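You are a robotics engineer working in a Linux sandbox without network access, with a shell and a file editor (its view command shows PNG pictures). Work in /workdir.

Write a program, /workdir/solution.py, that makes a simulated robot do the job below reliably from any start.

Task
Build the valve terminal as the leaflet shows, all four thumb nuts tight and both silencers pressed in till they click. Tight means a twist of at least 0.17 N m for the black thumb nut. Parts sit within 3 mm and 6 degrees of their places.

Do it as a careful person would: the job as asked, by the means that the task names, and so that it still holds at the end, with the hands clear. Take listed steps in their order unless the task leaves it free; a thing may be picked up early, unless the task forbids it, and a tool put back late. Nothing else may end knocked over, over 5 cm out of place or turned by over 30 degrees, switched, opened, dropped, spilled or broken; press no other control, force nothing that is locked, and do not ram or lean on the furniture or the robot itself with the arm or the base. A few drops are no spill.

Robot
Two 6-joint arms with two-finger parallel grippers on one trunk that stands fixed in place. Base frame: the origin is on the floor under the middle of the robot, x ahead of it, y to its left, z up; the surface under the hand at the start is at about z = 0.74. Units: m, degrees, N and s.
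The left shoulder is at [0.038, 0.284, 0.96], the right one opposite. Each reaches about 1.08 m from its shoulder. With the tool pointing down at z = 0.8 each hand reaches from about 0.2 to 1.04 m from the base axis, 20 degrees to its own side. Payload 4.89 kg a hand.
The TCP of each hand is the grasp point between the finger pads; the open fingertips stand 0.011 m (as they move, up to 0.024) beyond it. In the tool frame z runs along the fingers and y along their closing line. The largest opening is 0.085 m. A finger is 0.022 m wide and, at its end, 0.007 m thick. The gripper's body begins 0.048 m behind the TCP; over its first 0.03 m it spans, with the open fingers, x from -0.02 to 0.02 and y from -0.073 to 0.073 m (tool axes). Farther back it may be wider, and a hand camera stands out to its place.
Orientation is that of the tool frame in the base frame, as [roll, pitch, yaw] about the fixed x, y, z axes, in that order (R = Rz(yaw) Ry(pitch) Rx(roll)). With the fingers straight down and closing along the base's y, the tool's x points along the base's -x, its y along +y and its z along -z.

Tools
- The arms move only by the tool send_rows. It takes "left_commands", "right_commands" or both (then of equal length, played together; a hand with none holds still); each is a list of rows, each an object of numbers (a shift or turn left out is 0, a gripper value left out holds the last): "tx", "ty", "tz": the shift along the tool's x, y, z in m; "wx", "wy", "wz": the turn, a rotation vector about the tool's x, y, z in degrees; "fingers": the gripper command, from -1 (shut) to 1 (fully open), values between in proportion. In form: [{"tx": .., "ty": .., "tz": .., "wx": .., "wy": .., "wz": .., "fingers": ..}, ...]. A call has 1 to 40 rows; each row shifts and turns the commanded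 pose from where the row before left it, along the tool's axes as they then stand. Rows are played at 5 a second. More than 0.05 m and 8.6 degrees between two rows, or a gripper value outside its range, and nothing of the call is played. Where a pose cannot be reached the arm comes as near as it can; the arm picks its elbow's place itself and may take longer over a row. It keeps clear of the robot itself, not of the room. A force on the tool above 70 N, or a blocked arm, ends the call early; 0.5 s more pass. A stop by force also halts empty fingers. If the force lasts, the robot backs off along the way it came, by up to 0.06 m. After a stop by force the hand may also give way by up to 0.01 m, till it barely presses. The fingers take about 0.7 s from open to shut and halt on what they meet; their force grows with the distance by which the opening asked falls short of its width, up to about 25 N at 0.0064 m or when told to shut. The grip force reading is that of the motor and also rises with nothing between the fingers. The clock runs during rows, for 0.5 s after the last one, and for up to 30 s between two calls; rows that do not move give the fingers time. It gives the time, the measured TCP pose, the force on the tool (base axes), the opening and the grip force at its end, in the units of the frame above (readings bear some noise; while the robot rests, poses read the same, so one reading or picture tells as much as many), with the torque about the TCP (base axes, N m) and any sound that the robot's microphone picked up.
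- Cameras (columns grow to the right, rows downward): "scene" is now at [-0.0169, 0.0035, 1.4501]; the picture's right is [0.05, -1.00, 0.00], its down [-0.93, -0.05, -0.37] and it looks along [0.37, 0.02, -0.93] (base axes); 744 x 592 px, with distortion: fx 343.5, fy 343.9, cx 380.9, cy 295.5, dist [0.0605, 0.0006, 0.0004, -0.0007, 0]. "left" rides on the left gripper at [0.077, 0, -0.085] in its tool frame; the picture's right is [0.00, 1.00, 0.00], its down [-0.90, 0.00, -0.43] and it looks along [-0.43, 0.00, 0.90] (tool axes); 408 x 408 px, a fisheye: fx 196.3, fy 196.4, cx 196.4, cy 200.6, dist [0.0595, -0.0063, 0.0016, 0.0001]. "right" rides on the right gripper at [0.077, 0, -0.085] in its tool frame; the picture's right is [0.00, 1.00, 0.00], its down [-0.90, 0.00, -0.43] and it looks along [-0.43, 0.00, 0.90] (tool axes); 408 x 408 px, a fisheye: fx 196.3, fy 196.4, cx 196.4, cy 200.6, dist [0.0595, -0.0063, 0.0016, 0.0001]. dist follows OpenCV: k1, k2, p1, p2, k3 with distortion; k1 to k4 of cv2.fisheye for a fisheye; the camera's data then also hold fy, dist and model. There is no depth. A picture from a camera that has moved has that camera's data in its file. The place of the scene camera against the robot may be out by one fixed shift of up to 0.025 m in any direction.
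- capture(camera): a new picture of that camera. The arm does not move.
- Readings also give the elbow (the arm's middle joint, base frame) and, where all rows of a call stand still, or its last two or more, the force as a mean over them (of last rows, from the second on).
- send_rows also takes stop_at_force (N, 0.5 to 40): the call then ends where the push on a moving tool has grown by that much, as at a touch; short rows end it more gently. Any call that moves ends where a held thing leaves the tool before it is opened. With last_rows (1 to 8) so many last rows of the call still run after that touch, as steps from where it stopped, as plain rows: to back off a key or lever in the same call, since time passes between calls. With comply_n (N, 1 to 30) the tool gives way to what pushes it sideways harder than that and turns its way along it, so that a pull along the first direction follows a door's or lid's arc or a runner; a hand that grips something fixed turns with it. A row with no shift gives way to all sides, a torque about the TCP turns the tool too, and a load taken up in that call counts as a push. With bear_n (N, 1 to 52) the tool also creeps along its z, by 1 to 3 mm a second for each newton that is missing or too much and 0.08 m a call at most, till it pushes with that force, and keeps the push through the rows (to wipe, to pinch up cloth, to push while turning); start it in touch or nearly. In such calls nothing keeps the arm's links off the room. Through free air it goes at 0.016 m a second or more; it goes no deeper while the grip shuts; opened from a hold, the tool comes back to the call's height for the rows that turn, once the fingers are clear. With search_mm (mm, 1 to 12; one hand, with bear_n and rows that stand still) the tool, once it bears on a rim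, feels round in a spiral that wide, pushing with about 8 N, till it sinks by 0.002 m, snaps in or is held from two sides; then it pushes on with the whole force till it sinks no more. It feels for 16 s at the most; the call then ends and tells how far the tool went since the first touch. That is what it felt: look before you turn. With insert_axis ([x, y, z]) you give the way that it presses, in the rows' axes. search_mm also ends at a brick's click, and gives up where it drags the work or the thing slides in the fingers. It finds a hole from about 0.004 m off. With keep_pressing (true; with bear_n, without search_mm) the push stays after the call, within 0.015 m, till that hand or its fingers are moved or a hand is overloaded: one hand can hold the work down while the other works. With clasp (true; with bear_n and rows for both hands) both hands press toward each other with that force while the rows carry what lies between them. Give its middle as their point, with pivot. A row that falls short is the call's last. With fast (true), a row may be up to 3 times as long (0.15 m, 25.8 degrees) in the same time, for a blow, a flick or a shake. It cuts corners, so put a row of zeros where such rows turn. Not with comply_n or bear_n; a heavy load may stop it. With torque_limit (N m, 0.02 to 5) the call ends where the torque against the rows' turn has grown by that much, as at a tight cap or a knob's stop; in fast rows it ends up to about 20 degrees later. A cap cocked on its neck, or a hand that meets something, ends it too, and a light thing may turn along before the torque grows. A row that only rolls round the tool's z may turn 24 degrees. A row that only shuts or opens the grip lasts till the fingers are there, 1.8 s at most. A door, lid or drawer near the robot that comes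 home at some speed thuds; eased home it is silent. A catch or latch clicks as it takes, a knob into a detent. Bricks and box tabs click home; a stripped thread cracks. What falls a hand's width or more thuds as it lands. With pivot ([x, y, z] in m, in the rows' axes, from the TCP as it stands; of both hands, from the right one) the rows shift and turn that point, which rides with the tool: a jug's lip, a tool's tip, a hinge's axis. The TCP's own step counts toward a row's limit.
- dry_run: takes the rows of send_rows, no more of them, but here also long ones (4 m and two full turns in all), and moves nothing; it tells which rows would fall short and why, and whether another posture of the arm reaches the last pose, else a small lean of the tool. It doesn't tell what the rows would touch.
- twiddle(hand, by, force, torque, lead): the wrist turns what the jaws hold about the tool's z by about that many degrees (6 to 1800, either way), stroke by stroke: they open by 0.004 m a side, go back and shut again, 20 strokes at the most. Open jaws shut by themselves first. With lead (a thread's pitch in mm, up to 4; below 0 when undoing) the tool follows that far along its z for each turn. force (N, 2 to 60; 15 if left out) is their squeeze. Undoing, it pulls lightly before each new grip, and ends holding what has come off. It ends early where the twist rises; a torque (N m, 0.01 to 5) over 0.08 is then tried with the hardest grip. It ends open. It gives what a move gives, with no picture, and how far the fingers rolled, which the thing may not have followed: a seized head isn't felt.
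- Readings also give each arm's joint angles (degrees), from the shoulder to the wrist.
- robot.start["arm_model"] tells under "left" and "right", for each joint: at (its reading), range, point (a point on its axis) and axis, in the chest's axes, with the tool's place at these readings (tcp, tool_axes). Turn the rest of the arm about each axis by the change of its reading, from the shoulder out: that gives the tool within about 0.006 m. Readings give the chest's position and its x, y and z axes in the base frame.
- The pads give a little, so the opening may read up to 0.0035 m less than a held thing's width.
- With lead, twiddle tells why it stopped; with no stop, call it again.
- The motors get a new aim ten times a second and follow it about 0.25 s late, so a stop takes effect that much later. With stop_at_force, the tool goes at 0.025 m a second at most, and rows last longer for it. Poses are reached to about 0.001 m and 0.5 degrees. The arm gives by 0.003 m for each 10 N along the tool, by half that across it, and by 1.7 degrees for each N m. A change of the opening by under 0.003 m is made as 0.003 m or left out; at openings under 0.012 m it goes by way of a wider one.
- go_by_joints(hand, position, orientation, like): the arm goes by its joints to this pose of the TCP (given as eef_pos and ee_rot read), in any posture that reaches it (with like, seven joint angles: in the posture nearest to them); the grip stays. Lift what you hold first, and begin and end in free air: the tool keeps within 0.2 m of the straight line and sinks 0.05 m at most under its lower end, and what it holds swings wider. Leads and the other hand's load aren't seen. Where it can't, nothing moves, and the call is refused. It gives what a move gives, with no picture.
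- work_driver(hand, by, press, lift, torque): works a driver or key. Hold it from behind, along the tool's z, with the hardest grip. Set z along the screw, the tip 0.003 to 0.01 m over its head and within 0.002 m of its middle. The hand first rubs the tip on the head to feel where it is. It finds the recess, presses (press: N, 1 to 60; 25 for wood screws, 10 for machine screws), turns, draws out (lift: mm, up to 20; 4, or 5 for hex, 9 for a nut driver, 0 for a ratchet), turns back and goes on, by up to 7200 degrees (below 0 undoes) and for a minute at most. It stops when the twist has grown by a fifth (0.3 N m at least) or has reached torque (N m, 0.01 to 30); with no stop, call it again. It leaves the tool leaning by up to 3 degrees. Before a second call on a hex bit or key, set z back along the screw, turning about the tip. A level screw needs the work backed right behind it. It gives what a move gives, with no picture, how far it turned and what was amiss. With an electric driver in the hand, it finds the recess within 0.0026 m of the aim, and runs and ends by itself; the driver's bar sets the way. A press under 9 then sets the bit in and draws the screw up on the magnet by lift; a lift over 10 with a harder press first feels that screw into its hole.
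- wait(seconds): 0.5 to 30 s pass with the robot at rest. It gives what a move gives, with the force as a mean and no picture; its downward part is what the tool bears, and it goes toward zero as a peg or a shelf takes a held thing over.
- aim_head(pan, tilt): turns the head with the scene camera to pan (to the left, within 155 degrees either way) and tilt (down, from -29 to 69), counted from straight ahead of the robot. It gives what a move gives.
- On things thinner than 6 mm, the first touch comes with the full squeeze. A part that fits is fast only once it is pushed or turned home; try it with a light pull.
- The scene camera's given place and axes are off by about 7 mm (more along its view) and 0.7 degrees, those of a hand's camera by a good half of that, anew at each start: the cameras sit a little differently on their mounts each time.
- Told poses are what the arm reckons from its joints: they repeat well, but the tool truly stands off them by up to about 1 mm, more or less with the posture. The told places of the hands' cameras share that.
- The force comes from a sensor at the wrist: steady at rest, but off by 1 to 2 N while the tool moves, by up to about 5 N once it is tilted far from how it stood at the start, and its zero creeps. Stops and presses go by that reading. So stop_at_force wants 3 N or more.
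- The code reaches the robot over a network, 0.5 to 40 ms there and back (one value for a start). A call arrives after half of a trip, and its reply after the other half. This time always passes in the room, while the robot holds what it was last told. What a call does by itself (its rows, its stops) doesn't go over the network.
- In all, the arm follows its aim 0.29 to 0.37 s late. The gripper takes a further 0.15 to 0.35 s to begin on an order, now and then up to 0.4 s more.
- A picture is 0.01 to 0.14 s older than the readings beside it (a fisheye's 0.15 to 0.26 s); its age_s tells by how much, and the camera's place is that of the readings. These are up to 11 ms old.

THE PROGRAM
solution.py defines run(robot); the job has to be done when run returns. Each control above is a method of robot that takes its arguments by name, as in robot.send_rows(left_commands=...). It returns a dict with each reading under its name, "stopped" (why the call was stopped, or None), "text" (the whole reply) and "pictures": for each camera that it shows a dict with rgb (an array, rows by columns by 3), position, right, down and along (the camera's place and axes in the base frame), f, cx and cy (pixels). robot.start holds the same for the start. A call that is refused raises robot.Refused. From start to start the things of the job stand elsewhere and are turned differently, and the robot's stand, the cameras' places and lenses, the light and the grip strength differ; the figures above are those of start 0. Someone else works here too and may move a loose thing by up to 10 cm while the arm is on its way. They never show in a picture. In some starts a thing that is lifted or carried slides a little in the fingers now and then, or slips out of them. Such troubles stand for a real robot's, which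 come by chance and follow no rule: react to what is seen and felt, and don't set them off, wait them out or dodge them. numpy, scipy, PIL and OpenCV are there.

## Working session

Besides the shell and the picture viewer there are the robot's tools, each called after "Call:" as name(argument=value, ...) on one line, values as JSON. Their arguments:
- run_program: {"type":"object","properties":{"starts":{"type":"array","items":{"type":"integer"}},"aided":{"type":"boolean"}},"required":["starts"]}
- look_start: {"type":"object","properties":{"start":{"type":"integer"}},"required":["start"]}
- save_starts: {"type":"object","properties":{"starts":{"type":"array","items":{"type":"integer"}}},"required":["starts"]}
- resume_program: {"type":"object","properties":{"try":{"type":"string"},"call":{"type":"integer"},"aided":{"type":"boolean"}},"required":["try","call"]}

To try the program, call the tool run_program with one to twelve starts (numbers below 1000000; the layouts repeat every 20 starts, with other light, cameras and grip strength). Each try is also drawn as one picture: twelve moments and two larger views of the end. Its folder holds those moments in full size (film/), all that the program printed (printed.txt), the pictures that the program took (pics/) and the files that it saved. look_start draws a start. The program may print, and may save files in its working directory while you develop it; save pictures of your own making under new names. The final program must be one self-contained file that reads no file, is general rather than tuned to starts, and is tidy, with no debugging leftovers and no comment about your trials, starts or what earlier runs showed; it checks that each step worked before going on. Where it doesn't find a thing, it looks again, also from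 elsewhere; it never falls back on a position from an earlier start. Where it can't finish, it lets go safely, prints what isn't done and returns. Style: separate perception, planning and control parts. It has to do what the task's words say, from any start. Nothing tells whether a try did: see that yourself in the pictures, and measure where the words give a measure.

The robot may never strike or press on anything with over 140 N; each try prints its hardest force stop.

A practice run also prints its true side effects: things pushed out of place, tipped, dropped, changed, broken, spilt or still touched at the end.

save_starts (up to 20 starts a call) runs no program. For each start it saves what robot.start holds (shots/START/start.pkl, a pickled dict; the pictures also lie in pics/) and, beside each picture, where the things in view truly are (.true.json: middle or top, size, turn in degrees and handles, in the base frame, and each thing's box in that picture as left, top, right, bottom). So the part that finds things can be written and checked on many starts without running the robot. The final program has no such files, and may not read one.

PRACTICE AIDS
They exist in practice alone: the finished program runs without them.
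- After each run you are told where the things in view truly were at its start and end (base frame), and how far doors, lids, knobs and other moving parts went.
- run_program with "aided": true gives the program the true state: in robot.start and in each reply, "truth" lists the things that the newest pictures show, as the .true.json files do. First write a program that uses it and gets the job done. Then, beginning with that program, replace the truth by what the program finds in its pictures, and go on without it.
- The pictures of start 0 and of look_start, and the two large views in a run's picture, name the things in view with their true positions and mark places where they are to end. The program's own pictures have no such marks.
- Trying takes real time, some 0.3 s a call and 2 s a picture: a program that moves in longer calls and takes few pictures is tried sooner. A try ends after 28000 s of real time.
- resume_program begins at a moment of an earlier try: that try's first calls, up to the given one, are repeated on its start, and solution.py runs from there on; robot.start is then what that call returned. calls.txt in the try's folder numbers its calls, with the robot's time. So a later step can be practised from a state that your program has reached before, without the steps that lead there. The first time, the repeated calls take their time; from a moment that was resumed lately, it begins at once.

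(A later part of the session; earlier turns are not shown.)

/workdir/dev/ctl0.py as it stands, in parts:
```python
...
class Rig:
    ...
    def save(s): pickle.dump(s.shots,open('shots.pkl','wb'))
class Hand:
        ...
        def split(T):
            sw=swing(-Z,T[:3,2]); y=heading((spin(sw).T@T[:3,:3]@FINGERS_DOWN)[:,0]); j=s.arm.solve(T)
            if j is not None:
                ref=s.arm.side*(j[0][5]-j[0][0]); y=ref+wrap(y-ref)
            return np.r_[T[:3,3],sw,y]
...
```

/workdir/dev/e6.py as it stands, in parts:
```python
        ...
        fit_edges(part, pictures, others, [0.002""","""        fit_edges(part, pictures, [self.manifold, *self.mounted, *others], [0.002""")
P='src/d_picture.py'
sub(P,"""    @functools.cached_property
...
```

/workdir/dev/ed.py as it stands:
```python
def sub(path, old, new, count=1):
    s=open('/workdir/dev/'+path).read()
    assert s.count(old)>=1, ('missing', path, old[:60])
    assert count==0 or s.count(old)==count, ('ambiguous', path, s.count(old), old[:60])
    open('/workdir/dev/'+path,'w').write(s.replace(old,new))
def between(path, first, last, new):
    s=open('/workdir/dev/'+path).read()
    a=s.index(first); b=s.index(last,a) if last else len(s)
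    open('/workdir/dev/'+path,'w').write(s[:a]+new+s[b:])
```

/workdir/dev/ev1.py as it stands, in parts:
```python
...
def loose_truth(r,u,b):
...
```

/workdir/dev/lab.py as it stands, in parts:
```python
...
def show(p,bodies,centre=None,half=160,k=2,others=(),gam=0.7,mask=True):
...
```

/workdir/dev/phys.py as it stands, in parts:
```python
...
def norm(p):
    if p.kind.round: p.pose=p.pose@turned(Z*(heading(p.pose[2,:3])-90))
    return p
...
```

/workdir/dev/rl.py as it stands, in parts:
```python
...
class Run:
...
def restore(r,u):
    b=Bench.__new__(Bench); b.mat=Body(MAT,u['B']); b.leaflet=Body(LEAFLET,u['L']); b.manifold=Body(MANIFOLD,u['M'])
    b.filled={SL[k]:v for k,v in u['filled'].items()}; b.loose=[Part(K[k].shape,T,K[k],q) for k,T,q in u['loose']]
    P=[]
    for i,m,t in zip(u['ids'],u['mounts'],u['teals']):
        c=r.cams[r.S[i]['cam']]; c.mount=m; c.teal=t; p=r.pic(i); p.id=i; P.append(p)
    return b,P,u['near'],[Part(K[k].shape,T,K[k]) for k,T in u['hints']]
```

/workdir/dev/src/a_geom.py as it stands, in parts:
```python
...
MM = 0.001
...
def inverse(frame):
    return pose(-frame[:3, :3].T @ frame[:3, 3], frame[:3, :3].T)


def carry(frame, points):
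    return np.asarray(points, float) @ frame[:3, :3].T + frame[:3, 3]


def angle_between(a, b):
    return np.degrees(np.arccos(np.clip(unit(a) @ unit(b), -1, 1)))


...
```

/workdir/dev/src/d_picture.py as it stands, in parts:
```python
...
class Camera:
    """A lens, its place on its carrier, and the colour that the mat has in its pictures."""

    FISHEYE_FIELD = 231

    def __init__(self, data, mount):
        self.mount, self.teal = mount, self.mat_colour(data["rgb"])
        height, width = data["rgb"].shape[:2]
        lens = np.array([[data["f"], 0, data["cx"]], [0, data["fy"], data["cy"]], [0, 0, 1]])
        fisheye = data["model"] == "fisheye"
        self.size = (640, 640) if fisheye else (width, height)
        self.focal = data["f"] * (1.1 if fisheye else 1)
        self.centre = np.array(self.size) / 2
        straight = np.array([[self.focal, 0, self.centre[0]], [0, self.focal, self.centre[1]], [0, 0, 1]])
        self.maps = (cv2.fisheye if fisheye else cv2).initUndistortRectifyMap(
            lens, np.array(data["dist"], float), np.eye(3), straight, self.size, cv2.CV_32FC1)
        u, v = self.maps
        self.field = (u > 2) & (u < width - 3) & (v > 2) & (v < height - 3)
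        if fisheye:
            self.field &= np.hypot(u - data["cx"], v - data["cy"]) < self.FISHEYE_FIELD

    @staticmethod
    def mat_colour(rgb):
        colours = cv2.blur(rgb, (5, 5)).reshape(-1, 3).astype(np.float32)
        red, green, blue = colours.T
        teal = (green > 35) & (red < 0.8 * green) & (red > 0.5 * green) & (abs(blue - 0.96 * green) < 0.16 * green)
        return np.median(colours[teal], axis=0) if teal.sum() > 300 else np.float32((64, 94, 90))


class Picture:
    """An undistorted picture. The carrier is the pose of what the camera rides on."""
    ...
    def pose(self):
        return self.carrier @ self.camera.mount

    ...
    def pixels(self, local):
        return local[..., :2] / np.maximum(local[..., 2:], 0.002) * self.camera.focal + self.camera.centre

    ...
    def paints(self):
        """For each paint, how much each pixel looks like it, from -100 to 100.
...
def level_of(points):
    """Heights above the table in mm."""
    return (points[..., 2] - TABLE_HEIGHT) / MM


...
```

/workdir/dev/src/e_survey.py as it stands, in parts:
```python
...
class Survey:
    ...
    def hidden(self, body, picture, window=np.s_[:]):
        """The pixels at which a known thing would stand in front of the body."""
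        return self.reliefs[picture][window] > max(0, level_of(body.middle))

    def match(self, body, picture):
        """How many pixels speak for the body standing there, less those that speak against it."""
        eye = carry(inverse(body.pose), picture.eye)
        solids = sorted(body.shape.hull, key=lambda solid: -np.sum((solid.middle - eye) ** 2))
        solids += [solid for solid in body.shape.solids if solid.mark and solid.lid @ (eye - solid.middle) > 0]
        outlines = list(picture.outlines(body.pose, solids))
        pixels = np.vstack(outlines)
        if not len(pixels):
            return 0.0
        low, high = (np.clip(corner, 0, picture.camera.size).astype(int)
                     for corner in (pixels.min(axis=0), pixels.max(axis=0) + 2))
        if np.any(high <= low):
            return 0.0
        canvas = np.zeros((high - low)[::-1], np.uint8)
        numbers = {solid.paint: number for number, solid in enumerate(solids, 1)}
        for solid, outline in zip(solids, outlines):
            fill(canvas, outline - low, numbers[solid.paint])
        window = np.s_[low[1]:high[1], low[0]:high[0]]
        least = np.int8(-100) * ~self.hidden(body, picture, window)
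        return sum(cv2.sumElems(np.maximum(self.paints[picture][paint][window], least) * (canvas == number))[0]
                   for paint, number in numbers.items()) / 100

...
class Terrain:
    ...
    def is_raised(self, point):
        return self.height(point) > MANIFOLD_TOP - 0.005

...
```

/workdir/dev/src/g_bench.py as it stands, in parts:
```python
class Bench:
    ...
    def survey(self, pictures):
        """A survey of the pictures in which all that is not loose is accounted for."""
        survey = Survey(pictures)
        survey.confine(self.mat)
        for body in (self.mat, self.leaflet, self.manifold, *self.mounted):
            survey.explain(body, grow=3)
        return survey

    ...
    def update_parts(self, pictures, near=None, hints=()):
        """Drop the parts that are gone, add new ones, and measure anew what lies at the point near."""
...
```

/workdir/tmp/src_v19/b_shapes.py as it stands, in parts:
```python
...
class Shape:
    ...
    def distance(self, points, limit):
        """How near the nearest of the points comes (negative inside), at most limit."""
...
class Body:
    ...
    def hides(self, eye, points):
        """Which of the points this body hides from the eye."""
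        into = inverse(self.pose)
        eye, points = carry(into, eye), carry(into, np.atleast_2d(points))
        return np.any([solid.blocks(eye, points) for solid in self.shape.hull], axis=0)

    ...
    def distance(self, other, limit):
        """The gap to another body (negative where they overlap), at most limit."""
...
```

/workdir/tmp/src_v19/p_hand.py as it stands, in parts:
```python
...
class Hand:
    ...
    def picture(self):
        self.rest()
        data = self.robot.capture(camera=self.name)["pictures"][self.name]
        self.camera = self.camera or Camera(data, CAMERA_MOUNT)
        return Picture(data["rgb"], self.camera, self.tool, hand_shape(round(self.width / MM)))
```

```bash
cd /workdir/dev; cat ev1.py evr.sh rl.py z3.py devlog.py dropper.py build.py; diff ../tmp/src_v19/e_survey.py src/e_survey.py | head -120
```

```text
"""replays the update_parts calls of logged runs against the truth: ev1.py raised|flat|all run..."""
exec(open('rl.py').read())
WORD=lambda k:k.name if 'valve' in k.name else k.name.split()[-1]
def loose_truth(r,u,b):
    T={}
    for i in u['ids']:
        for t in r.S[i]['truth']:
            if not any(w in t['name'] for w in ('blue valve','green valve','orange valve','blanking plate','solenoid coil','thumb nut','white silencer')): continue
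            c=np.array(t['centre'])
            if any(np.linalg.norm(m.middle-c)<0.005 and WORD(m.kind) in t['name'] for m in b.mounted): continue
            T[t['name'],tuple(np.round(c,2))]=t
    return list(T.values())
def judge(r,i,u,verbose=True):
    b,P,near,hints=restore(r,u); T=loose_truth(r,u,b); old=list(b.loose); t0=time.time(); b.update_parts(P,near,hints); dt=time.time()-t0; out=[]; ter=b.terrain
    for t in T:
        c=np.array(t['centre'])
        if near is not None and np.linalg.norm((c-near)[:2])>0.09: continue
        m=sorted([p for p in b.loose if WORD(p.kind) in t['name'] and np.linalg.norm(p.middle-c)<0.018],key=lambda p:np.linalg.norm(p.middle-c))
        if m and m[0] in old: continue
        tag=('R ' if ter.is_raised(c) else 'f ')+t['name'].split()[-1]
        if not m: out.append(('MISS',tag,0,0,0)); continue
        p=m[0]; e=np.linalg.norm(p.middle-c)*1e3; a=abs(angle_between(p.pose[:3,2],Z)-t['tilt'])
        out.append(('ok' if e<3 and a<8 or ('nut' in tag and 3.5<e<6.5 and abs(180-angle_between(p.pose[:3,2],Z)-t['tilt'])<8) else 'OFF',tag,round(float(e),1),(round(angle_between(p.pose[:3,2],Z)),t['tilt']),round(float(p.quality),2)))
    for p in b.loose:
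        if p not in old and not any(WORD(p.kind) in t['name'] and np.linalg.norm(p.middle-t['centre'])<0.025 for t in T): out.append(('PHANTOM',p.kind.name,np.round(carry(inverse(b.manifold.pose),p.middle)*1e3).tolist(),0,round(float(p.quality),2)))
    return out,dt,b,P
if __name__=='__main__':
    import collections; N=collections.Counter(); tt=0
    for name in sys.argv[2:]:
        r=Run(name); last=None; same=0
        for i,u in updates(r):
            b,P,near,h=restore(r,u); ter=b.terrain; R=[tuple(np.round(t['centre'],2)) for t in loose_truth(r,u,b) if ter.is_raised(np.array(t['centre'])) and (near is None or np.linalg.norm((t['centre']-near)[:2])<0.09)]
            key=(R,len(b.filled)); same=same+1 if key==last and R else 0; last=key
            if same>3 or (near is None and sys.argv[1]=='raised') or (sys.argv[1]=='raised' and not R) or (sys.argv[1]=='flat' and R): continue
            out,dt,_,_=judge(r,i,u); tt+=dt
            for o in out: N[o[0],o[1][0],bool(h)]+=1
            bad=[o for o in out if o[0]!='ok' and o[1]!='R silencer']
            if bad: print(name,i,len(P),'exam' if h else 'near' if near is not None else 'sweep',bad,flush=True)
    print(sorted(N.items()),round(tt))
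export OMP_NUM_THREADS=1; (python ev1.py raised 025_start21 025_start22 025_start30 > ../tmp/o1.txt 2>&1 & python ev1.py raised 025_start27 025_start23 025_start28 > ../tmp/o2.txt 2>&1; wait); cat ../tmp/o1.txt ../tmp/o2.txt | sed 's/025_start//; s/, 0, 0, 0//g' | tr -d "'" | cut -c1-250
exec(open('lab.py').read())
K={k.name:k for k in KINDS}
class Run:
    def __init__(s,name):
        s.dir=glob.glob(f'/workdir/runs/{name}*')[0]; s.S=pickle.load(open(s.dir+'/shots.pkl','rb')); s.cams={}
        for x in s.S:
            if x['cam'] not in s.cams: s.cams[x['cam']]=Camera(x,np.eye(4) if x['cam']=='scene' else CAMERA_MOUNT)
            if 'mount' in x: s.cams[x['cam']].mount=x['mount']
    def pic(s,i):
        x=s.S[i]; h=x['cam']
        if h=='scene': return Picture(x['rgb'],s.cams[h],pose(x['position'],ortho(np.stack([x['right'],x['down'],x['along']],1))))
        return Picture(x['rgb'],s.cams[h],tool_of(x['read'],h),hand_shape(round((x['load'][3] if 'load' in x else x['read'][h+'_width'])*1000)))
    def truth(s,i,word,near):
        T=[t for t in s.S[i]['truth'] if word in t['name']]
        return min(T,key=lambda t:np.linalg.norm(np.array(t['centre'])-near)) if T else None
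SL={s.name:s for s in LEAFLET_STEPS}
def arms_from(n=0):
    st=pickle.load(open(f'/workdir/shots/{n%20}/start.pkl','rb')); return {h:Arm(st['arm_model'][h],np.array(st['chest position'])) for h in HANDS}
def updates(r): return [(i,u) for i,x in enumerate(r.S) for u in x.get('updates',[])]
def restore(r,u):
    b=Bench.__new__(Bench); b.mat=Body(MAT,u['B']); b.leaflet=Body(LEAFLET,u['L']); b.manifold=Body(MANIFOLD,u['M'])
    b.filled={SL[k]:v for k,v in u['filled'].items()}; b.loose=[Part(K[k].shape,T,K[k],q) for k,T,q in u['loose']]
    P=[]
    for i,m,t in zip(u['ids'],u['mounts'],u['teals']):
        c=r.cams[r.S[i]['cam']]; c.mount=m; c.teal=t; p=r.pic(i); p.id=i; P.append(p)
    return b,P,u['near'],[Part(K[k].shape,T,K[k]) for k,T in u['hints']]
exec(open('ev1.py').read().split("if __name__")[0])
from PIL import Image
rows=[]
for a in sys.argv[1:]:
    name,i=a.split(':'); r=Run(name); u=r.S[int(i)]['updates'][-1]; b,P,near,h=restore(r,u); ter=b.terrain
    t=min([t for t in loose_truth(r,u,b) if ter.is_raised(np.array(t['centre']))],key=lambda t:np.linalg.norm((t['centre']-near)[:2])); c=np.array(t['centre']); s=b.survey(P); row=[]
    print(a,t['name'],np.round(carry(inverse(b.manifold.pose),c)*1e3),t['tilt'])
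    for p in (P*4)[:4]:
        im=show(p,[],c,half=40,k=2.5,gam=0.6,mask=False); q=Picture.__new__(Picture); q.__dict__.update(p.__dict__); m=s.paints[p]['black'].astype(float)
        q.rgb=np.stack([(-m).clip(0)*2.5,m.clip(0)*2.5,(s.reliefs[p]>level_of(c))*120.],-1).astype('f4'); row+=[im,show(q,[],c,half=40,k=2.5,gam=1,mask=False)]
    rows.append(np.hstack(row))
Image.fromarray(np.vstack(rows)).save('../tmp/a.png')


# ---- development log (not part of the final program)
import time, pickle, resource, traceback, faulthandler
DOG=open("dog.txt","w")
class Spy:
    def __init__(s, robot): s.r=robot; s.start=robot.start; s.Refused=robot.Refused; s.n=0; s.t=0; s.truth=robot.start.get('truth'); s.last={}; s.pic=0; s.shots=[]
    def __getattr__(s, name):
        def call(**a):
            faulthandler.dump_traceback_later(900,exit=True,file=DOG); r=getattr(s.r,name)(**a); s.n+=1; s.t=r.get('t',s.t)
            if name=='capture':
                s.truth=r.get('truth'); s.pic+=1; d=dict(r['pictures'][a['camera']]); d.update(cam=a['camera'],truth=s.truth,read={k:v for k,v in s.last.items() if k not in('pictures','truth','text')},t=s.t,n=s.n); s.shots.append(d)
            elif 't' in r: s.last=r
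            extra=[l[:150] for l in r['text'].split('\n') if l.startswith('heard') or (l.startswith('stopped') and 'as was asked' not in l and 'amount asked' not in l) or 'fall short' in l or 'fell short' in l]
            if extra: log('      !',name,extra)
            return r
        return call
def log(*a):
    with open('log.txt','a') as f: print('%4d %6.1f p%-3d'%(SPY.n,SPY.t,len(SPY.shots)-1),*a,file=f)
def vs_truth(body,word=None):
    if not SPY.truth: return ''
    c=body.middle; T=[t for t in SPY.truth if word is None or word in t['name']]
    if not T: return 'unseen'
    t=min(T,key=lambda t:np.linalg.norm(np.array(t['centre'])-c)); yaw=Rotation.from_matrix(body.pose[:3,:3]).as_euler('xyz',degrees=True)[2]
    return f"[err {np.round((c-t['centre'])*1e3,1)} yaw {wrap(yaw-t['yaw']):.1f} tilt {angle_between(body.pose[:3,2],Z):.1f}/{t['tilt']}]"
def dsc(p): return f"{p.kind.name} {np.round(p.middle,3)} tilt {angle_between(p.pose[:3,2],Z):.0f} q {p.quality:.2f} {vs_truth(p,p.kind.name.split()[-1])}"
def hook(owner,name,after=None,before=None):
    f=getattr(owner,name) if not isinstance(owner,dict) else owner[name]
    def g(*a,**k):
        if before: log(before(*a,**k))
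        r=f(*a,**k)
        if after:
            try: m=after(r,*a,**k)
            except Exception as e: m=f'hook {name} {e!r}'
            if m: log(m)
        return r
    if isinstance(owner,dict): owner[name]=g
    else: setattr(owner,name,g)
G=globals()
_si=Setback.__init__
def _init(s,*a): _si(s,*a); log('SETBACK',*a)
Setback.__init__=_init
hook(G,'calibrate',lambda r,m,P,o: f"calibrate {len(P)} share {r:.2f} mount {np.round((inverse(CAMERA_MOUNT)@P[0].camera.mount)[:3,3]*1e3,1)} {np.round(spin_of((inverse(CAMERA_MOUNT)@P[0].camera.mount)[:3,:3]),2)} {vs_truth(m,'manifold')}")
hook(Bench,'refine_furniture',lambda r,b,P: f"furniture mat {np.round(b.mat.pose[:2,3],3)} {heading(b.mat.pose[:3,0]):.1f} leaflet {np.round(b.leaflet.pose[:2,3],3)} {heading(b.leaflet.pose[:3,0]):.1f}")
_up=Bench.update_parts
def _update(b,P,near=None,h=()):
    old=list(b.loose); SPY.shots[-1].setdefault('updates',[]).append(dict(ids=[p.id for p in P],mounts=[p.camera.mount for p in P],teals=[p.camera.teal for p in P],near=near,M=b.manifold.pose,B=b.mat.pose,L=b.leaflet.pose,filled={s.name:v for s,v in b.filled.items()},loose=[(p.kind.name,p.pose,p.quality) for p in old],hints=[(p.kind.name,p.pose) for p in h]))
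    _up(b,P,near,h)
    log(f"  update {len(P)} pics, {len(b.loose)} loose"+''.join('\n                    '+dsc(p) for p in b.loose if p not in old and not h))
Bench.update_parts=_update
_pic=Hand.picture
def _picture(s):
    p=_pic(s); p.id=len(SPY.shots)-1; return p
Hand.picture=_picture
hook(Lookout,'examine',lambda r,s,p: f"  examined {s.hand.name} {len(r[1])} "+dsc(r[0]))
hook(Lookout,'search_near',before=lambda s,p: f'search_near {np.round(p,3)}')
hook(Lookout,'sweep',before=lambda s: f'sweep {s.sweeps}')
hook(Fitter,'work_on',before=lambda s,slot: f'== {slot.name}   cpu {time.process_time():.0f}')
hook(Bench,'neighbour',lambda r,*a: f'  neighbour {r and r.name}')
hook(Fitter,'approach',lambda r,s,p,slot: '  NO PLAN' if not r else f"  plan {s.hand.name} w {r.grasp.width*1e3:.0f}/{r.grasp.opening*1e3:.0f} c {r.grasp.cost:.2f} lean {lean_of(p.pose@r.grasp.pose):.0f}>{lean_of(r.target@r.grasp.pose):.0f} final {r.final} {np.round(r.target[:3,3],3)}")
hook(Bench,'confirm',lambda r,b,p,P: f"  confirm {r} q {b.survey(P[-1:]).quality(p,P[-1:],0.6):.2f} "+dsc(p))
hook(Fitter,'take',lambda r,s,*a: f"  took w {s.hand.reading('width')} f {s.hand.reading('grasp_force')}")
_ml=measure_load
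def measure_load(load,pic):
    r=_ml(load,pic); e=r@inverse(load.pose); c=carry(r,load.shape.middle)-load.middle; SPY.shots[-1]['load']=(load.kind.name,load.pose,r,load.grasp.width); SPY.shots[-1]['mount']=pic.camera.mount
    log(f"  load d {np.round(c*1e3,1)} {np.round(spin_of(e[:3,:3]),1)} {vs_truth(Body(load.shape,pic.carrier@r),load.kind.name.split()[-1])}"); return r
_fe=fit_edges
def fit_edges(*a,**k):
    SPY.share=_fe(*a,**k); return SPY.share
_tm=Bench.track_manifold
def _track(b,P,o=()):
    old=b.manifold.pose; r=_tm(b,P,o); e=inverse(old)@b.manifold.pose; SPY.shots[-1].update(M=b.manifold.pose,mount=P[0].camera.mount,filled={s.name:h for s,h in b.filled.items()})
    log(f"  track {SPY.share:.2f} d {np.round(e[:2,3]*1e3,1)} {spin_of(e[:3,:3])[2]:.2f}"); return r
Bench.track_manifold=_track
hook(Bench,'misfit',lambda r,*a: f"  misfit {r[0]*1e3:.1f} {r[1]:.1f}")
_feel=Hand.feel
def _f(s,goal,step=MM,force=4):
    r=_feel(s,goal,step,force)
    if r or step==MM: log(f"    feel {r} short {np.round((s.tool-goal)[:3,3]*1e3,1)} F {s.reading('force')}")
    return r
Hand.feel=_f
hook(Hand,'roll',lambda r,s,a,**k: a>0 and (r[1] or k['torque_limit']>0.1) and f"    roll {a:.0f}: {r[0]:.0f} {r[1]} limit {k['torque_limit']:.2f} F {s.reading('force')} w {s.reading('width')} {s.reading('grasp_force')}")
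hook(Hand,'bear',lambda r,s,f: f"    bear {f} snaps {s.snaps} z {s.tool[2,3]:.4f} F {s.reading('force')}")
hook(Bench,'hindrance',lambda r,*a: f'  hindrance {r and dsc(r)}')
hook(Bench,'regain_manifold',lambda r,b,P: f"  regain {vs_truth(b.manifold,'manifold')}")
hook(Fitter,'set_down',lambda r,s,f: '  set down')
_run=run
def run(robot):
    global SPY
    np.set_printoptions(precision=4,suppress=True,linewidth=200)
    SPY=Spy(robot); t0=time.time()
    try: _run(SPY)
    except Exception: log(traceback.format_exc()); raise
    finally:
        log('END real',round(time.time()-t0),'cpu',round(time.process_time()),'MB',resource.getrusage(resource.RUSAGE_SELF).ru_maxrss//1024)
        faulthandler.cancel_dump_traceback_later(); pickle.dump(SPY.shots,open('shots.pkl','wb'))

# ---- development harness: lets go of parts over the assembly, to practise getting them back
_co=Fitter.carry_over; RNG=None; DROPS=collections.Counter()
def _carry(s,frame,height):
    global RNG
    RNG=RNG or np.random.default_rng(int(abs(s.robot.start['left_eef_pos'][0])*1e4+abs(s.robot.start['right_eef_pos'][1])*1e7))
    ok=_co(s,frame,height); slot=s.open_slots[0]; hand=s.hand
    chance={THUMB_NUT:0.75,MUFFLER:0.5,RED_PLATE:0.4,SOLENOID:0.25}.get(slot.kind,0.3)
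    if ok and gap(frame,s.bench.seat(slot))[0]<0.002 and DROPS[slot]<1 and (DROPS.update([slot]) or RNG.random()<chance):
        M=s.bench.manifold.pose; here=carry(inverse(M),carry(hand.aim,hand.load.middle))
        if slot.kind is THUMB_NUT: x=RNG.choice([c for c in (-78,-26,26) if c>slot.place[0]-30 or slot.place[0]==52])+RNG.uniform(-10,10)
        elif slot.kind is MUFFLER: x=RNG.uniform(60,115)
        else: x=slot.place[0]+RNG.uniform(-35,20)
        goal=shifted(hand.aim,M[:3,:3]@np.array([x*MM-here[0],RNG.uniform(-0.025,0.03)-here[1],0]))
        if hand.travel(goal,s.bench.obstacles()):
            s.last_handled=hand.tool[:3,3]; log('DROP',slot.name,np.round(carry(inverse(M),carry(hand.aim,hand.load.middle))*1e3))
            hand.set_opening(hand.width+0.008)
    return ok
Fitter.carry_over=_carry
"""build.py [extra files]: writes ../solution.py"""
import glob,re,sys
parts=[open(f).read().strip('\n') for f in sorted(glob.glob('src/*.py'))]
s='\n\n\n'.join(parts)+'\n'
s=re.sub(r'(# =+\n)\n(class |def |@)',r'\1\n\n\2',s)
s=re.sub(r'([^\n])\n\n(# =+\n# )',r'\1\n\n\n\2',s)
for f in sys.argv[1:]: s+='\n\n'+open(f).read()
compile(s,'solution.py','exec'); open('../solution.py','w').write(s); print(s.count('\n'),'lines')
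21c21
<     """The paint in some pictures that no known thing accounts for."""
---
>     """The paint in some pictures that no known thing accounts for, and the relief of the known things."""
24a25
>         self.reliefs = {picture: np.zeros(picture.clear.shape, np.uint8) for picture in pictures}
37a39
>             relief = self.reliefs[picture] = np.maximum(self.reliefs[picture], picture.relief(body))
39,40c41,49
<                 mask = picture.mask(body.pose, [s for s in body.shape.solids if s.paint == paint], grow)
<                 self.cancel(picture, mask & ((picture.paints[paint] > 0) | (paint == "print")), list(maps))
---
>                 solids = [solid for solid in body.shape.solids if solid.paint == paint]
>                 top = max(level_of(carry(body.pose, solid.corners)).max() for solid in solids)
>                 shown = relief <= top if paint == "print" else picture.paints[paint] > 0
>                 self.cancel(picture, picture.mask(body.pose, solids, grow) & shown, list(maps))
> 
>     def shows(self, picture, points):
>         """Which of the points a picture has in view, with no known thing in front of them."""
>         pixels = picture.project(points)
>         return picture.read(picture.clear, pixels) & (picture.read(self.reliefs[picture], pixels) <= level_of(points))
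43,44c52,53
<         """The nearest pictures that have the point in view."""
<         seeing = [picture for picture in self.paints if picture.read(picture.clear, picture.project([point]))[0]]
---
>         """The nearest pictures that show the point."""
>         seeing = [picture for picture in self.paints if self.shows(picture, point[None])[0]]
46a56,59
>     def hidden(self, body, picture, window=np.s_[:]):
>         """The pixels at which a known thing would stand in front of the body."""
>         return self.reliefs[picture][window] > max(0, level_of(body.middle))
> 
65c78,79
<         return sum(cv2.sumElems(self.paints[picture][paint][window] * (canvas == number))[0]
---
>         least = np.int8(-100) * ~self.hidden(body, picture, window)
>         return sum(cv2.sumElems(np.maximum(self.paints[picture][paint][window], least) * (canvas == number))[0]
81c95
<     def quality(self, body, pictures):
---
>     def quality(self, body, pictures, if_hidden=0.0):
83c97
<         area, around = 1, []
---
>         area, hidden, around = 1, 0, []
86c100
<             area += inner.sum()
---
>             area, hidden = area + inner.sum(), hidden + np.sum(inner & self.hidden(body, picture))
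88c102
<         return self.rate(body, pictures) / area - np.mean(around or [0])
---
>         return (self.rate(body, pictures) + if_hidden * hidden) / area - np.mean(around or [0])
120a135,137
>     def is_raised(self, point):
>         return self.height(point) > MANIFOLD_TOP - 0.005
> 
212c229,230
<     seen = sum(picture.read(picture.clear, where).astype(int) for picture, where in pixels.items())
---
>     shown = {picture: survey.shows(picture, probes.reshape(-1, 3)) for picture in pixels}
>     seen = np.sum(list(shown.values()), axis=0)
219c237
<                         for picture, where in pixels.items())
---
>                         * shown[picture] for picture, where in pixels.items())
226a245,246
>             if not pictures:
>                 continue
232c252
<             if part.quality > (0.3 if terrain.height(part.middle) < MANIFOLD_TOP - 0.005 else 0.22):
---
>             if part.quality > (0.22 if terrain.is_raised(part.middle) else 0.3):
```

```bash
cd /workdir/dev; cp -r src ../tmp/src_v20; cat ed.py lab.py; cat > /tmp/e.py <<'EOF'
exec(open('ed.py').read())
sub('src/d_picture.py','''    @staticmethod
    def read(image, pixels):''','''    def at_level(self, pixels, levels):
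        """The points at these levels on the lines of sight of the pixels."""
        sights = np.c_[(pixels - self.camera.centre) / self.camera.focal, np.ones(len(pixels))] @ self.pose[:3, :3].T
        return self.eye + sights * ((levels - level_of(self.eye)) * MM / sights[:, 2])[:, None]

    @staticmethod
    def read(image, pixels):''')
between('src/e_survey.py','    def hidden(self','    def match(self','''    def hidden(self, body, picture, covered, corner=(0, 0)):
        """The rows and columns, of a window with the pixels that the body covers, where a known thing is in front."""
        relief = self.reliefs[picture][corner[1]:, corner[0]:][:covered.shape[0], :covered.shape[1]]
        rows, columns = np.nonzero(covered & (relief > max(0, level_of(carry(body.pose, body.shape.corners)).min()) + 2))
        if len(rows):
            points = picture.at_level(np.c_[columns, rows] + corner, relief[rows, columns] - 2.0)
            behind = ~body.hides(picture.eye, points)
            rows, columns = rows[behind], columns[behind]
        return rows, columns

''')
sub('src/e_survey.py','''        window = np.s_[low[1]:high[1], low[0]:high[0]]
        least = np.int8(-100) * ~self.hidden(body, picture, window)
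        return sum(cv2.sumElems(np.maximum(self.paints[picture][paint][window], least) * (canvas == number))[0]
''','''        canvas[self.hidden(body, picture, canvas > 0, low)] = 0
        return sum(cv2.sumElems(self.paints[picture][paint][low[1]:high[1], low[0]:high[0]] * (canvas == number))[0]
''')
sub('src/e_survey.py','hidden + np.sum(inner & self.hidden(body, picture))','hidden + len(self.hidden(body, picture, inner)[0])')
EOF
python /tmp/e.py; time bash evr.sh
```

```text
def sub(path, old, new, count=1):
    s=open('/workdir/dev/'+path).read()
    assert s.count(old)>=1, ('missing', path, old[:60])
    assert count==0 or s.count(old)==count, ('ambiguous', path, s.count(old), old[:60])
    open('/workdir/dev/'+path,'w').write(s.replace(old,new))
def between(path, first, last, new):
    s=open('/workdir/dev/'+path).read()
    a=s.index(first); b=s.index(last,a) if last else len(s)
    open('/workdir/dev/'+path,'w').write(s[:a]+new+s[b:])
import os,glob,pickle,time,sys
for m in sorted(glob.glob('/workdir/dev/src/*.py')):
    exec(compile(open(m).read(),m,'exec'))
from viz import grid
np.set_printoptions(precision=3,suppress=True,linewidth=200)
STARTS=(0,3,4,6,9,10,11,12,14,15,18,19)
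def tool_of(r,h): return pose(r[h+'_eef_pos'],Rotation.from_euler('xyz',r[h+'_ee_rot'],degrees=True).as_matrix())
def ortho(R):
    u,_,v=np.linalg.svd(R); return u@v
class Data:
    def __init__(s,n):
        s.n=n; s.D=pickle.load(open(glob.glob(f'/workdir/runs/01[23]_start{n}/data.pkl')[0],'rb')); s.S=s.D['shots']; s.cams={}
        for x in s.S: 
            if x['cam'] not in s.cams: s.cams[x['cam']]=Camera(x,np.eye(4) if x['cam']=='scene' else CAMERA_MOUNT)
        T=s.D['truth']; get=lambda n:([t for t in T if t['name']==n]+[None])[0]
        fr=lambda t,z: t and pose((*t['centre'][:2],z),spin(Z*t['yaw']))
        s.M=fr(get('valve manifold'),0.79); s.B=fr(get('valve terminal board'),0.752); s.L=fr(get('valve terminal leaflet'),0.74); s.parts=s.D['parts']
        f=f'/workdir/tmp/cal{n}.pkl'
        if os.path.exists(f):
            c=pickle.load(open(f,'rb')); s.Mfit=c['M']; s.B=c.get('B',s.B); s.L=c.get('L',s.L)
            for h in HANDS: s.cams[h].mount=c[h]
            for h,t in c.get('teal',{}).items(): s.cams[h].teal=t
    def pic(s,x):
        h=x['cam']
        if h=='scene': return Picture(x['rgb'],s.cams[h],pose(x['position'],ortho(np.stack([x['right'],x['down'],x['along']],1))))
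        return Picture(x['rgb'],s.cams[h],tool_of(x['read'],h),hand_shape(round(x['read'][h+'_width']*1000)))
    def pics(s,tag,h=None): return [s.pic(x) for x in s.S if x['tag']==tag and h in(None,x['cam'])]
def show(p,bodies,centre=None,half=160,k=2,others=(),gam=0.7,mask=True):
    c=np.round(p.project(bodies[0].middle if centre is None else centre)).astype(int)-half
    im=p.rgb.clip(0,255).copy()
    if mask: im[~p.clear]=im[~p.clear]*0.7+np.array([50,0,50])
    im=cv2.warpAffine(im,np.array([[k,0,-c[0]*k],[0,k,-c[1]*k]],float),(int(2*half*k),)*2,flags=cv2.INTER_CUBIC).clip(0,255)
    im=(255*(im/255)**gam).astype('u1')
    for b in bodies:
        for q in np.round((p.project(visible_edges(b,p,others)[0])-c)*k).astype(int): cv2.circle(im,tuple(map(int,q)),0,(255,255,0),-1)
    return im[::-1,::-1]
def shape_of(name):
    return valve_shape(name.split()[0]) if 'valve' in name else PLATE if 'plate' in name else COIL if 'coil' in name else NUT if 'nut' in name else SILENCER
def true_body(t):
    sh=shape_of(t['name']); R=spin(Z*t['yaw']); return Body(sh,pose(np.array(t['centre'])-R@sh.middle,R))
Still running in the background as job /tmp/bash_jobs.1000/a46e80bd68d5 (pid 12267).
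```

```bash
cat /workdir/tmp/o1.txt /workdir/tmp/o2.txt | sed 's/025_start//; s/, 0, 0, 0//g' | tr -d "'" | cut -c1-200; top -bn1 | head -12
```

```text
21 130 3 near [(MISS, R coil)]
21 134 4 exam [(MISS, R coil)]
21 157 3 near [(MISS, R coil)]
21 160 3 near [(OFF, R coil, 11.7, (90, 180), 0.41)]
21 189 3 near [(OFF, R nut, 4.9, (25, 90), 0.39)]
21 191 2 exam [(MISS, R nut)]
22 84 3 near [(PHANTOM, thumb nut, [-77.0, 4.0, 36.0], 0, 0.23)]
27 81 4 exam [(MISS, R nut)]
23 110 3 near [(MISS, R nut), (MISS, R nut)]
23 113 3 near [(OFF, R nut, 16.8, (26, 90), 0.28), (OFF, R nut, 10.6, (26, 90), 0.28)]
23 116 3 near [(OFF, R nut, 2.8, (123, 90), 0.3)]
23 139 2 exam [(OFF, R nut, 5.6, (54, 90), 0.56), (MISS, R nut)]
23 141 4 exam [(OFF, R nut, 6.1, (126, 90), 0.27), (OFF, R nut, 13.2, (173, 90), 0.48)]
23 144 2 exam [(MISS, R nut)]
top - 20:07:37 up 13:59,  0 users,  load average: 2.02, 2.01, 1.81
Tasks: 86 total, 3 running, 83 sleep, 0 d-sleep, 0 stopped, 0 zombie
%Cpu(s):100.0 us,  0.0 sy,  0.0 ni,  0.0 id,  0.0 wa,  0.0 hi,  0.0 si,  0.0 st 
MiB Mem :   3984.7 total,   2690.8 free,   1060.2 used,    479.0 buff/cache     
MiB Swap:      0.0 total,      0.0 free,      0.0 used.   2924.5 avail Mem 

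  PID USER      PR  NI    VIRT    RES    SHR S  %CPU  %MEM     TIME+ COMMAND
12275 agent     20   0  776052 393996  50000 R  96.5   9.7  13:06.28 python3.13
12276 agent     20   0  803020 420972  50088 R  96.5  10.3  13:08.10 python3.13
    1 root      10 -10   67988  14552  10072 S   0.0   0.4   3:34.49 process_a+
    2 root      20   0       0      0      0 S   0.0   0.0   0:00.00 kthreadd
    3 root      20   0       0      0      0 S   0.0   0.0   0:00.00 pool_work+
```

```bash
kill -- -$(cat /tmp/bash_jobs.1000/a46e80bd68d5/pid); cd /workdir/dev; cat > z4.py <<'EOF'
"""z4.py run:shot ... : draws what is found for the raised part"""
exec(open('ev1.py').read().split("if __name__")[0])
from PIL import Image
_bp=best_pose; LOG=[]
def best_pose(survey,terrain,cands,pics,others):
    p=_bp(survey,terrain,cands,pics,others); LOG.append(p); return p
rows=[]
for a in sys.argv[1:]:
    name,i=a.split(':'); r=Run(name); u=r.S[int(i)]['updates'][-1]; b,P,near,h=restore(r,u); ter=b.terrain; LOG.clear()
    t=min([t for t in loose_truth(r,u,b) if ter.is_raised(np.array(t['centre']))],key=lambda t:np.linalg.norm((t['centre']-near)[:2])); c=np.array(t['centre']); s=b.survey(P); row=[]
    loc=lambda c:np.round(carry(inverse(b.manifold.pose),c)*1e3)
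    t0=time.time(); b.update_parts(P,near,h)
    print(a,t['name'],loc(c),t['tilt'],'%.1fs'%(time.time()-t0),len(LOG),'peaks')
    N=[p for p in LOG if np.linalg.norm(p.middle-c)<0.035]
    for p in N: print('   ',p.kind.name,loc(p.middle),round(angle_between(p.pose[:3,2],Z)),round(p.quality,2),p in b.loose,'dist %.1f'%(1e3*min(p.distance(o,0.01) for o in [b.manifold,*b.mounted])))
    for p in (P*4)[:4]:
        im=show(p,N[:1],c,half=40,k=2.5,gam=0.6,mask=False,others=[b.manifold,*b.mounted]); q=Picture.__new__(Picture); q.__dict__.update(p.__dict__); m=s.paints[p]['black'].astype(float)
        q.rgb=np.stack([(-m).clip(0)*2.5,m.clip(0)*2.5,(s.reliefs[p]>level_of(c))*120.],-1).astype('f4'); row+=[im,show(q,[],c,half=40,k=2.5,gam=1,mask=False)]
    rows.append(np.hstack(row))
Image.fromarray(np.vstack(rows)).save('../tmp/a.png')
EOF
export OMP_NUM_THREADS=1; python z4.py 025_start21:130 025_start21:134 025_start21:160 025_start21:191 025_start27:81
```

```text
025_start21:130 solenoid coil [-20.  -7.  57.] 90 7.2s 1 peaks
    coil [-19.  -8.  53.] 150 0.4 False dist -4.4
025_start21:134 solenoid coil [-20.  -7.  57.] 90 10.1s 1 peaks
    coil [-28.  -6.  38.] 84 0.66 False dist -4.0
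025_start21:160 solenoid coil [88.  3. 16.] 180 5.1s 1 peaks
    coil [94. 13. 17.] 90 0.41 True dist -6.7
025_start21:191 black thumb nut [-79. -20.  14.] 90 11.1s 1 peaks
    thumb nut [-73. -21.   9.] 11 0.54 False dist -4.2
025_start27:81 black thumb nut [-28.  -6.  14.] 90 29.7s 1 peaks
    thumb nut [-31.  -8.  11.] 0 0.46 False dist -4.6
```

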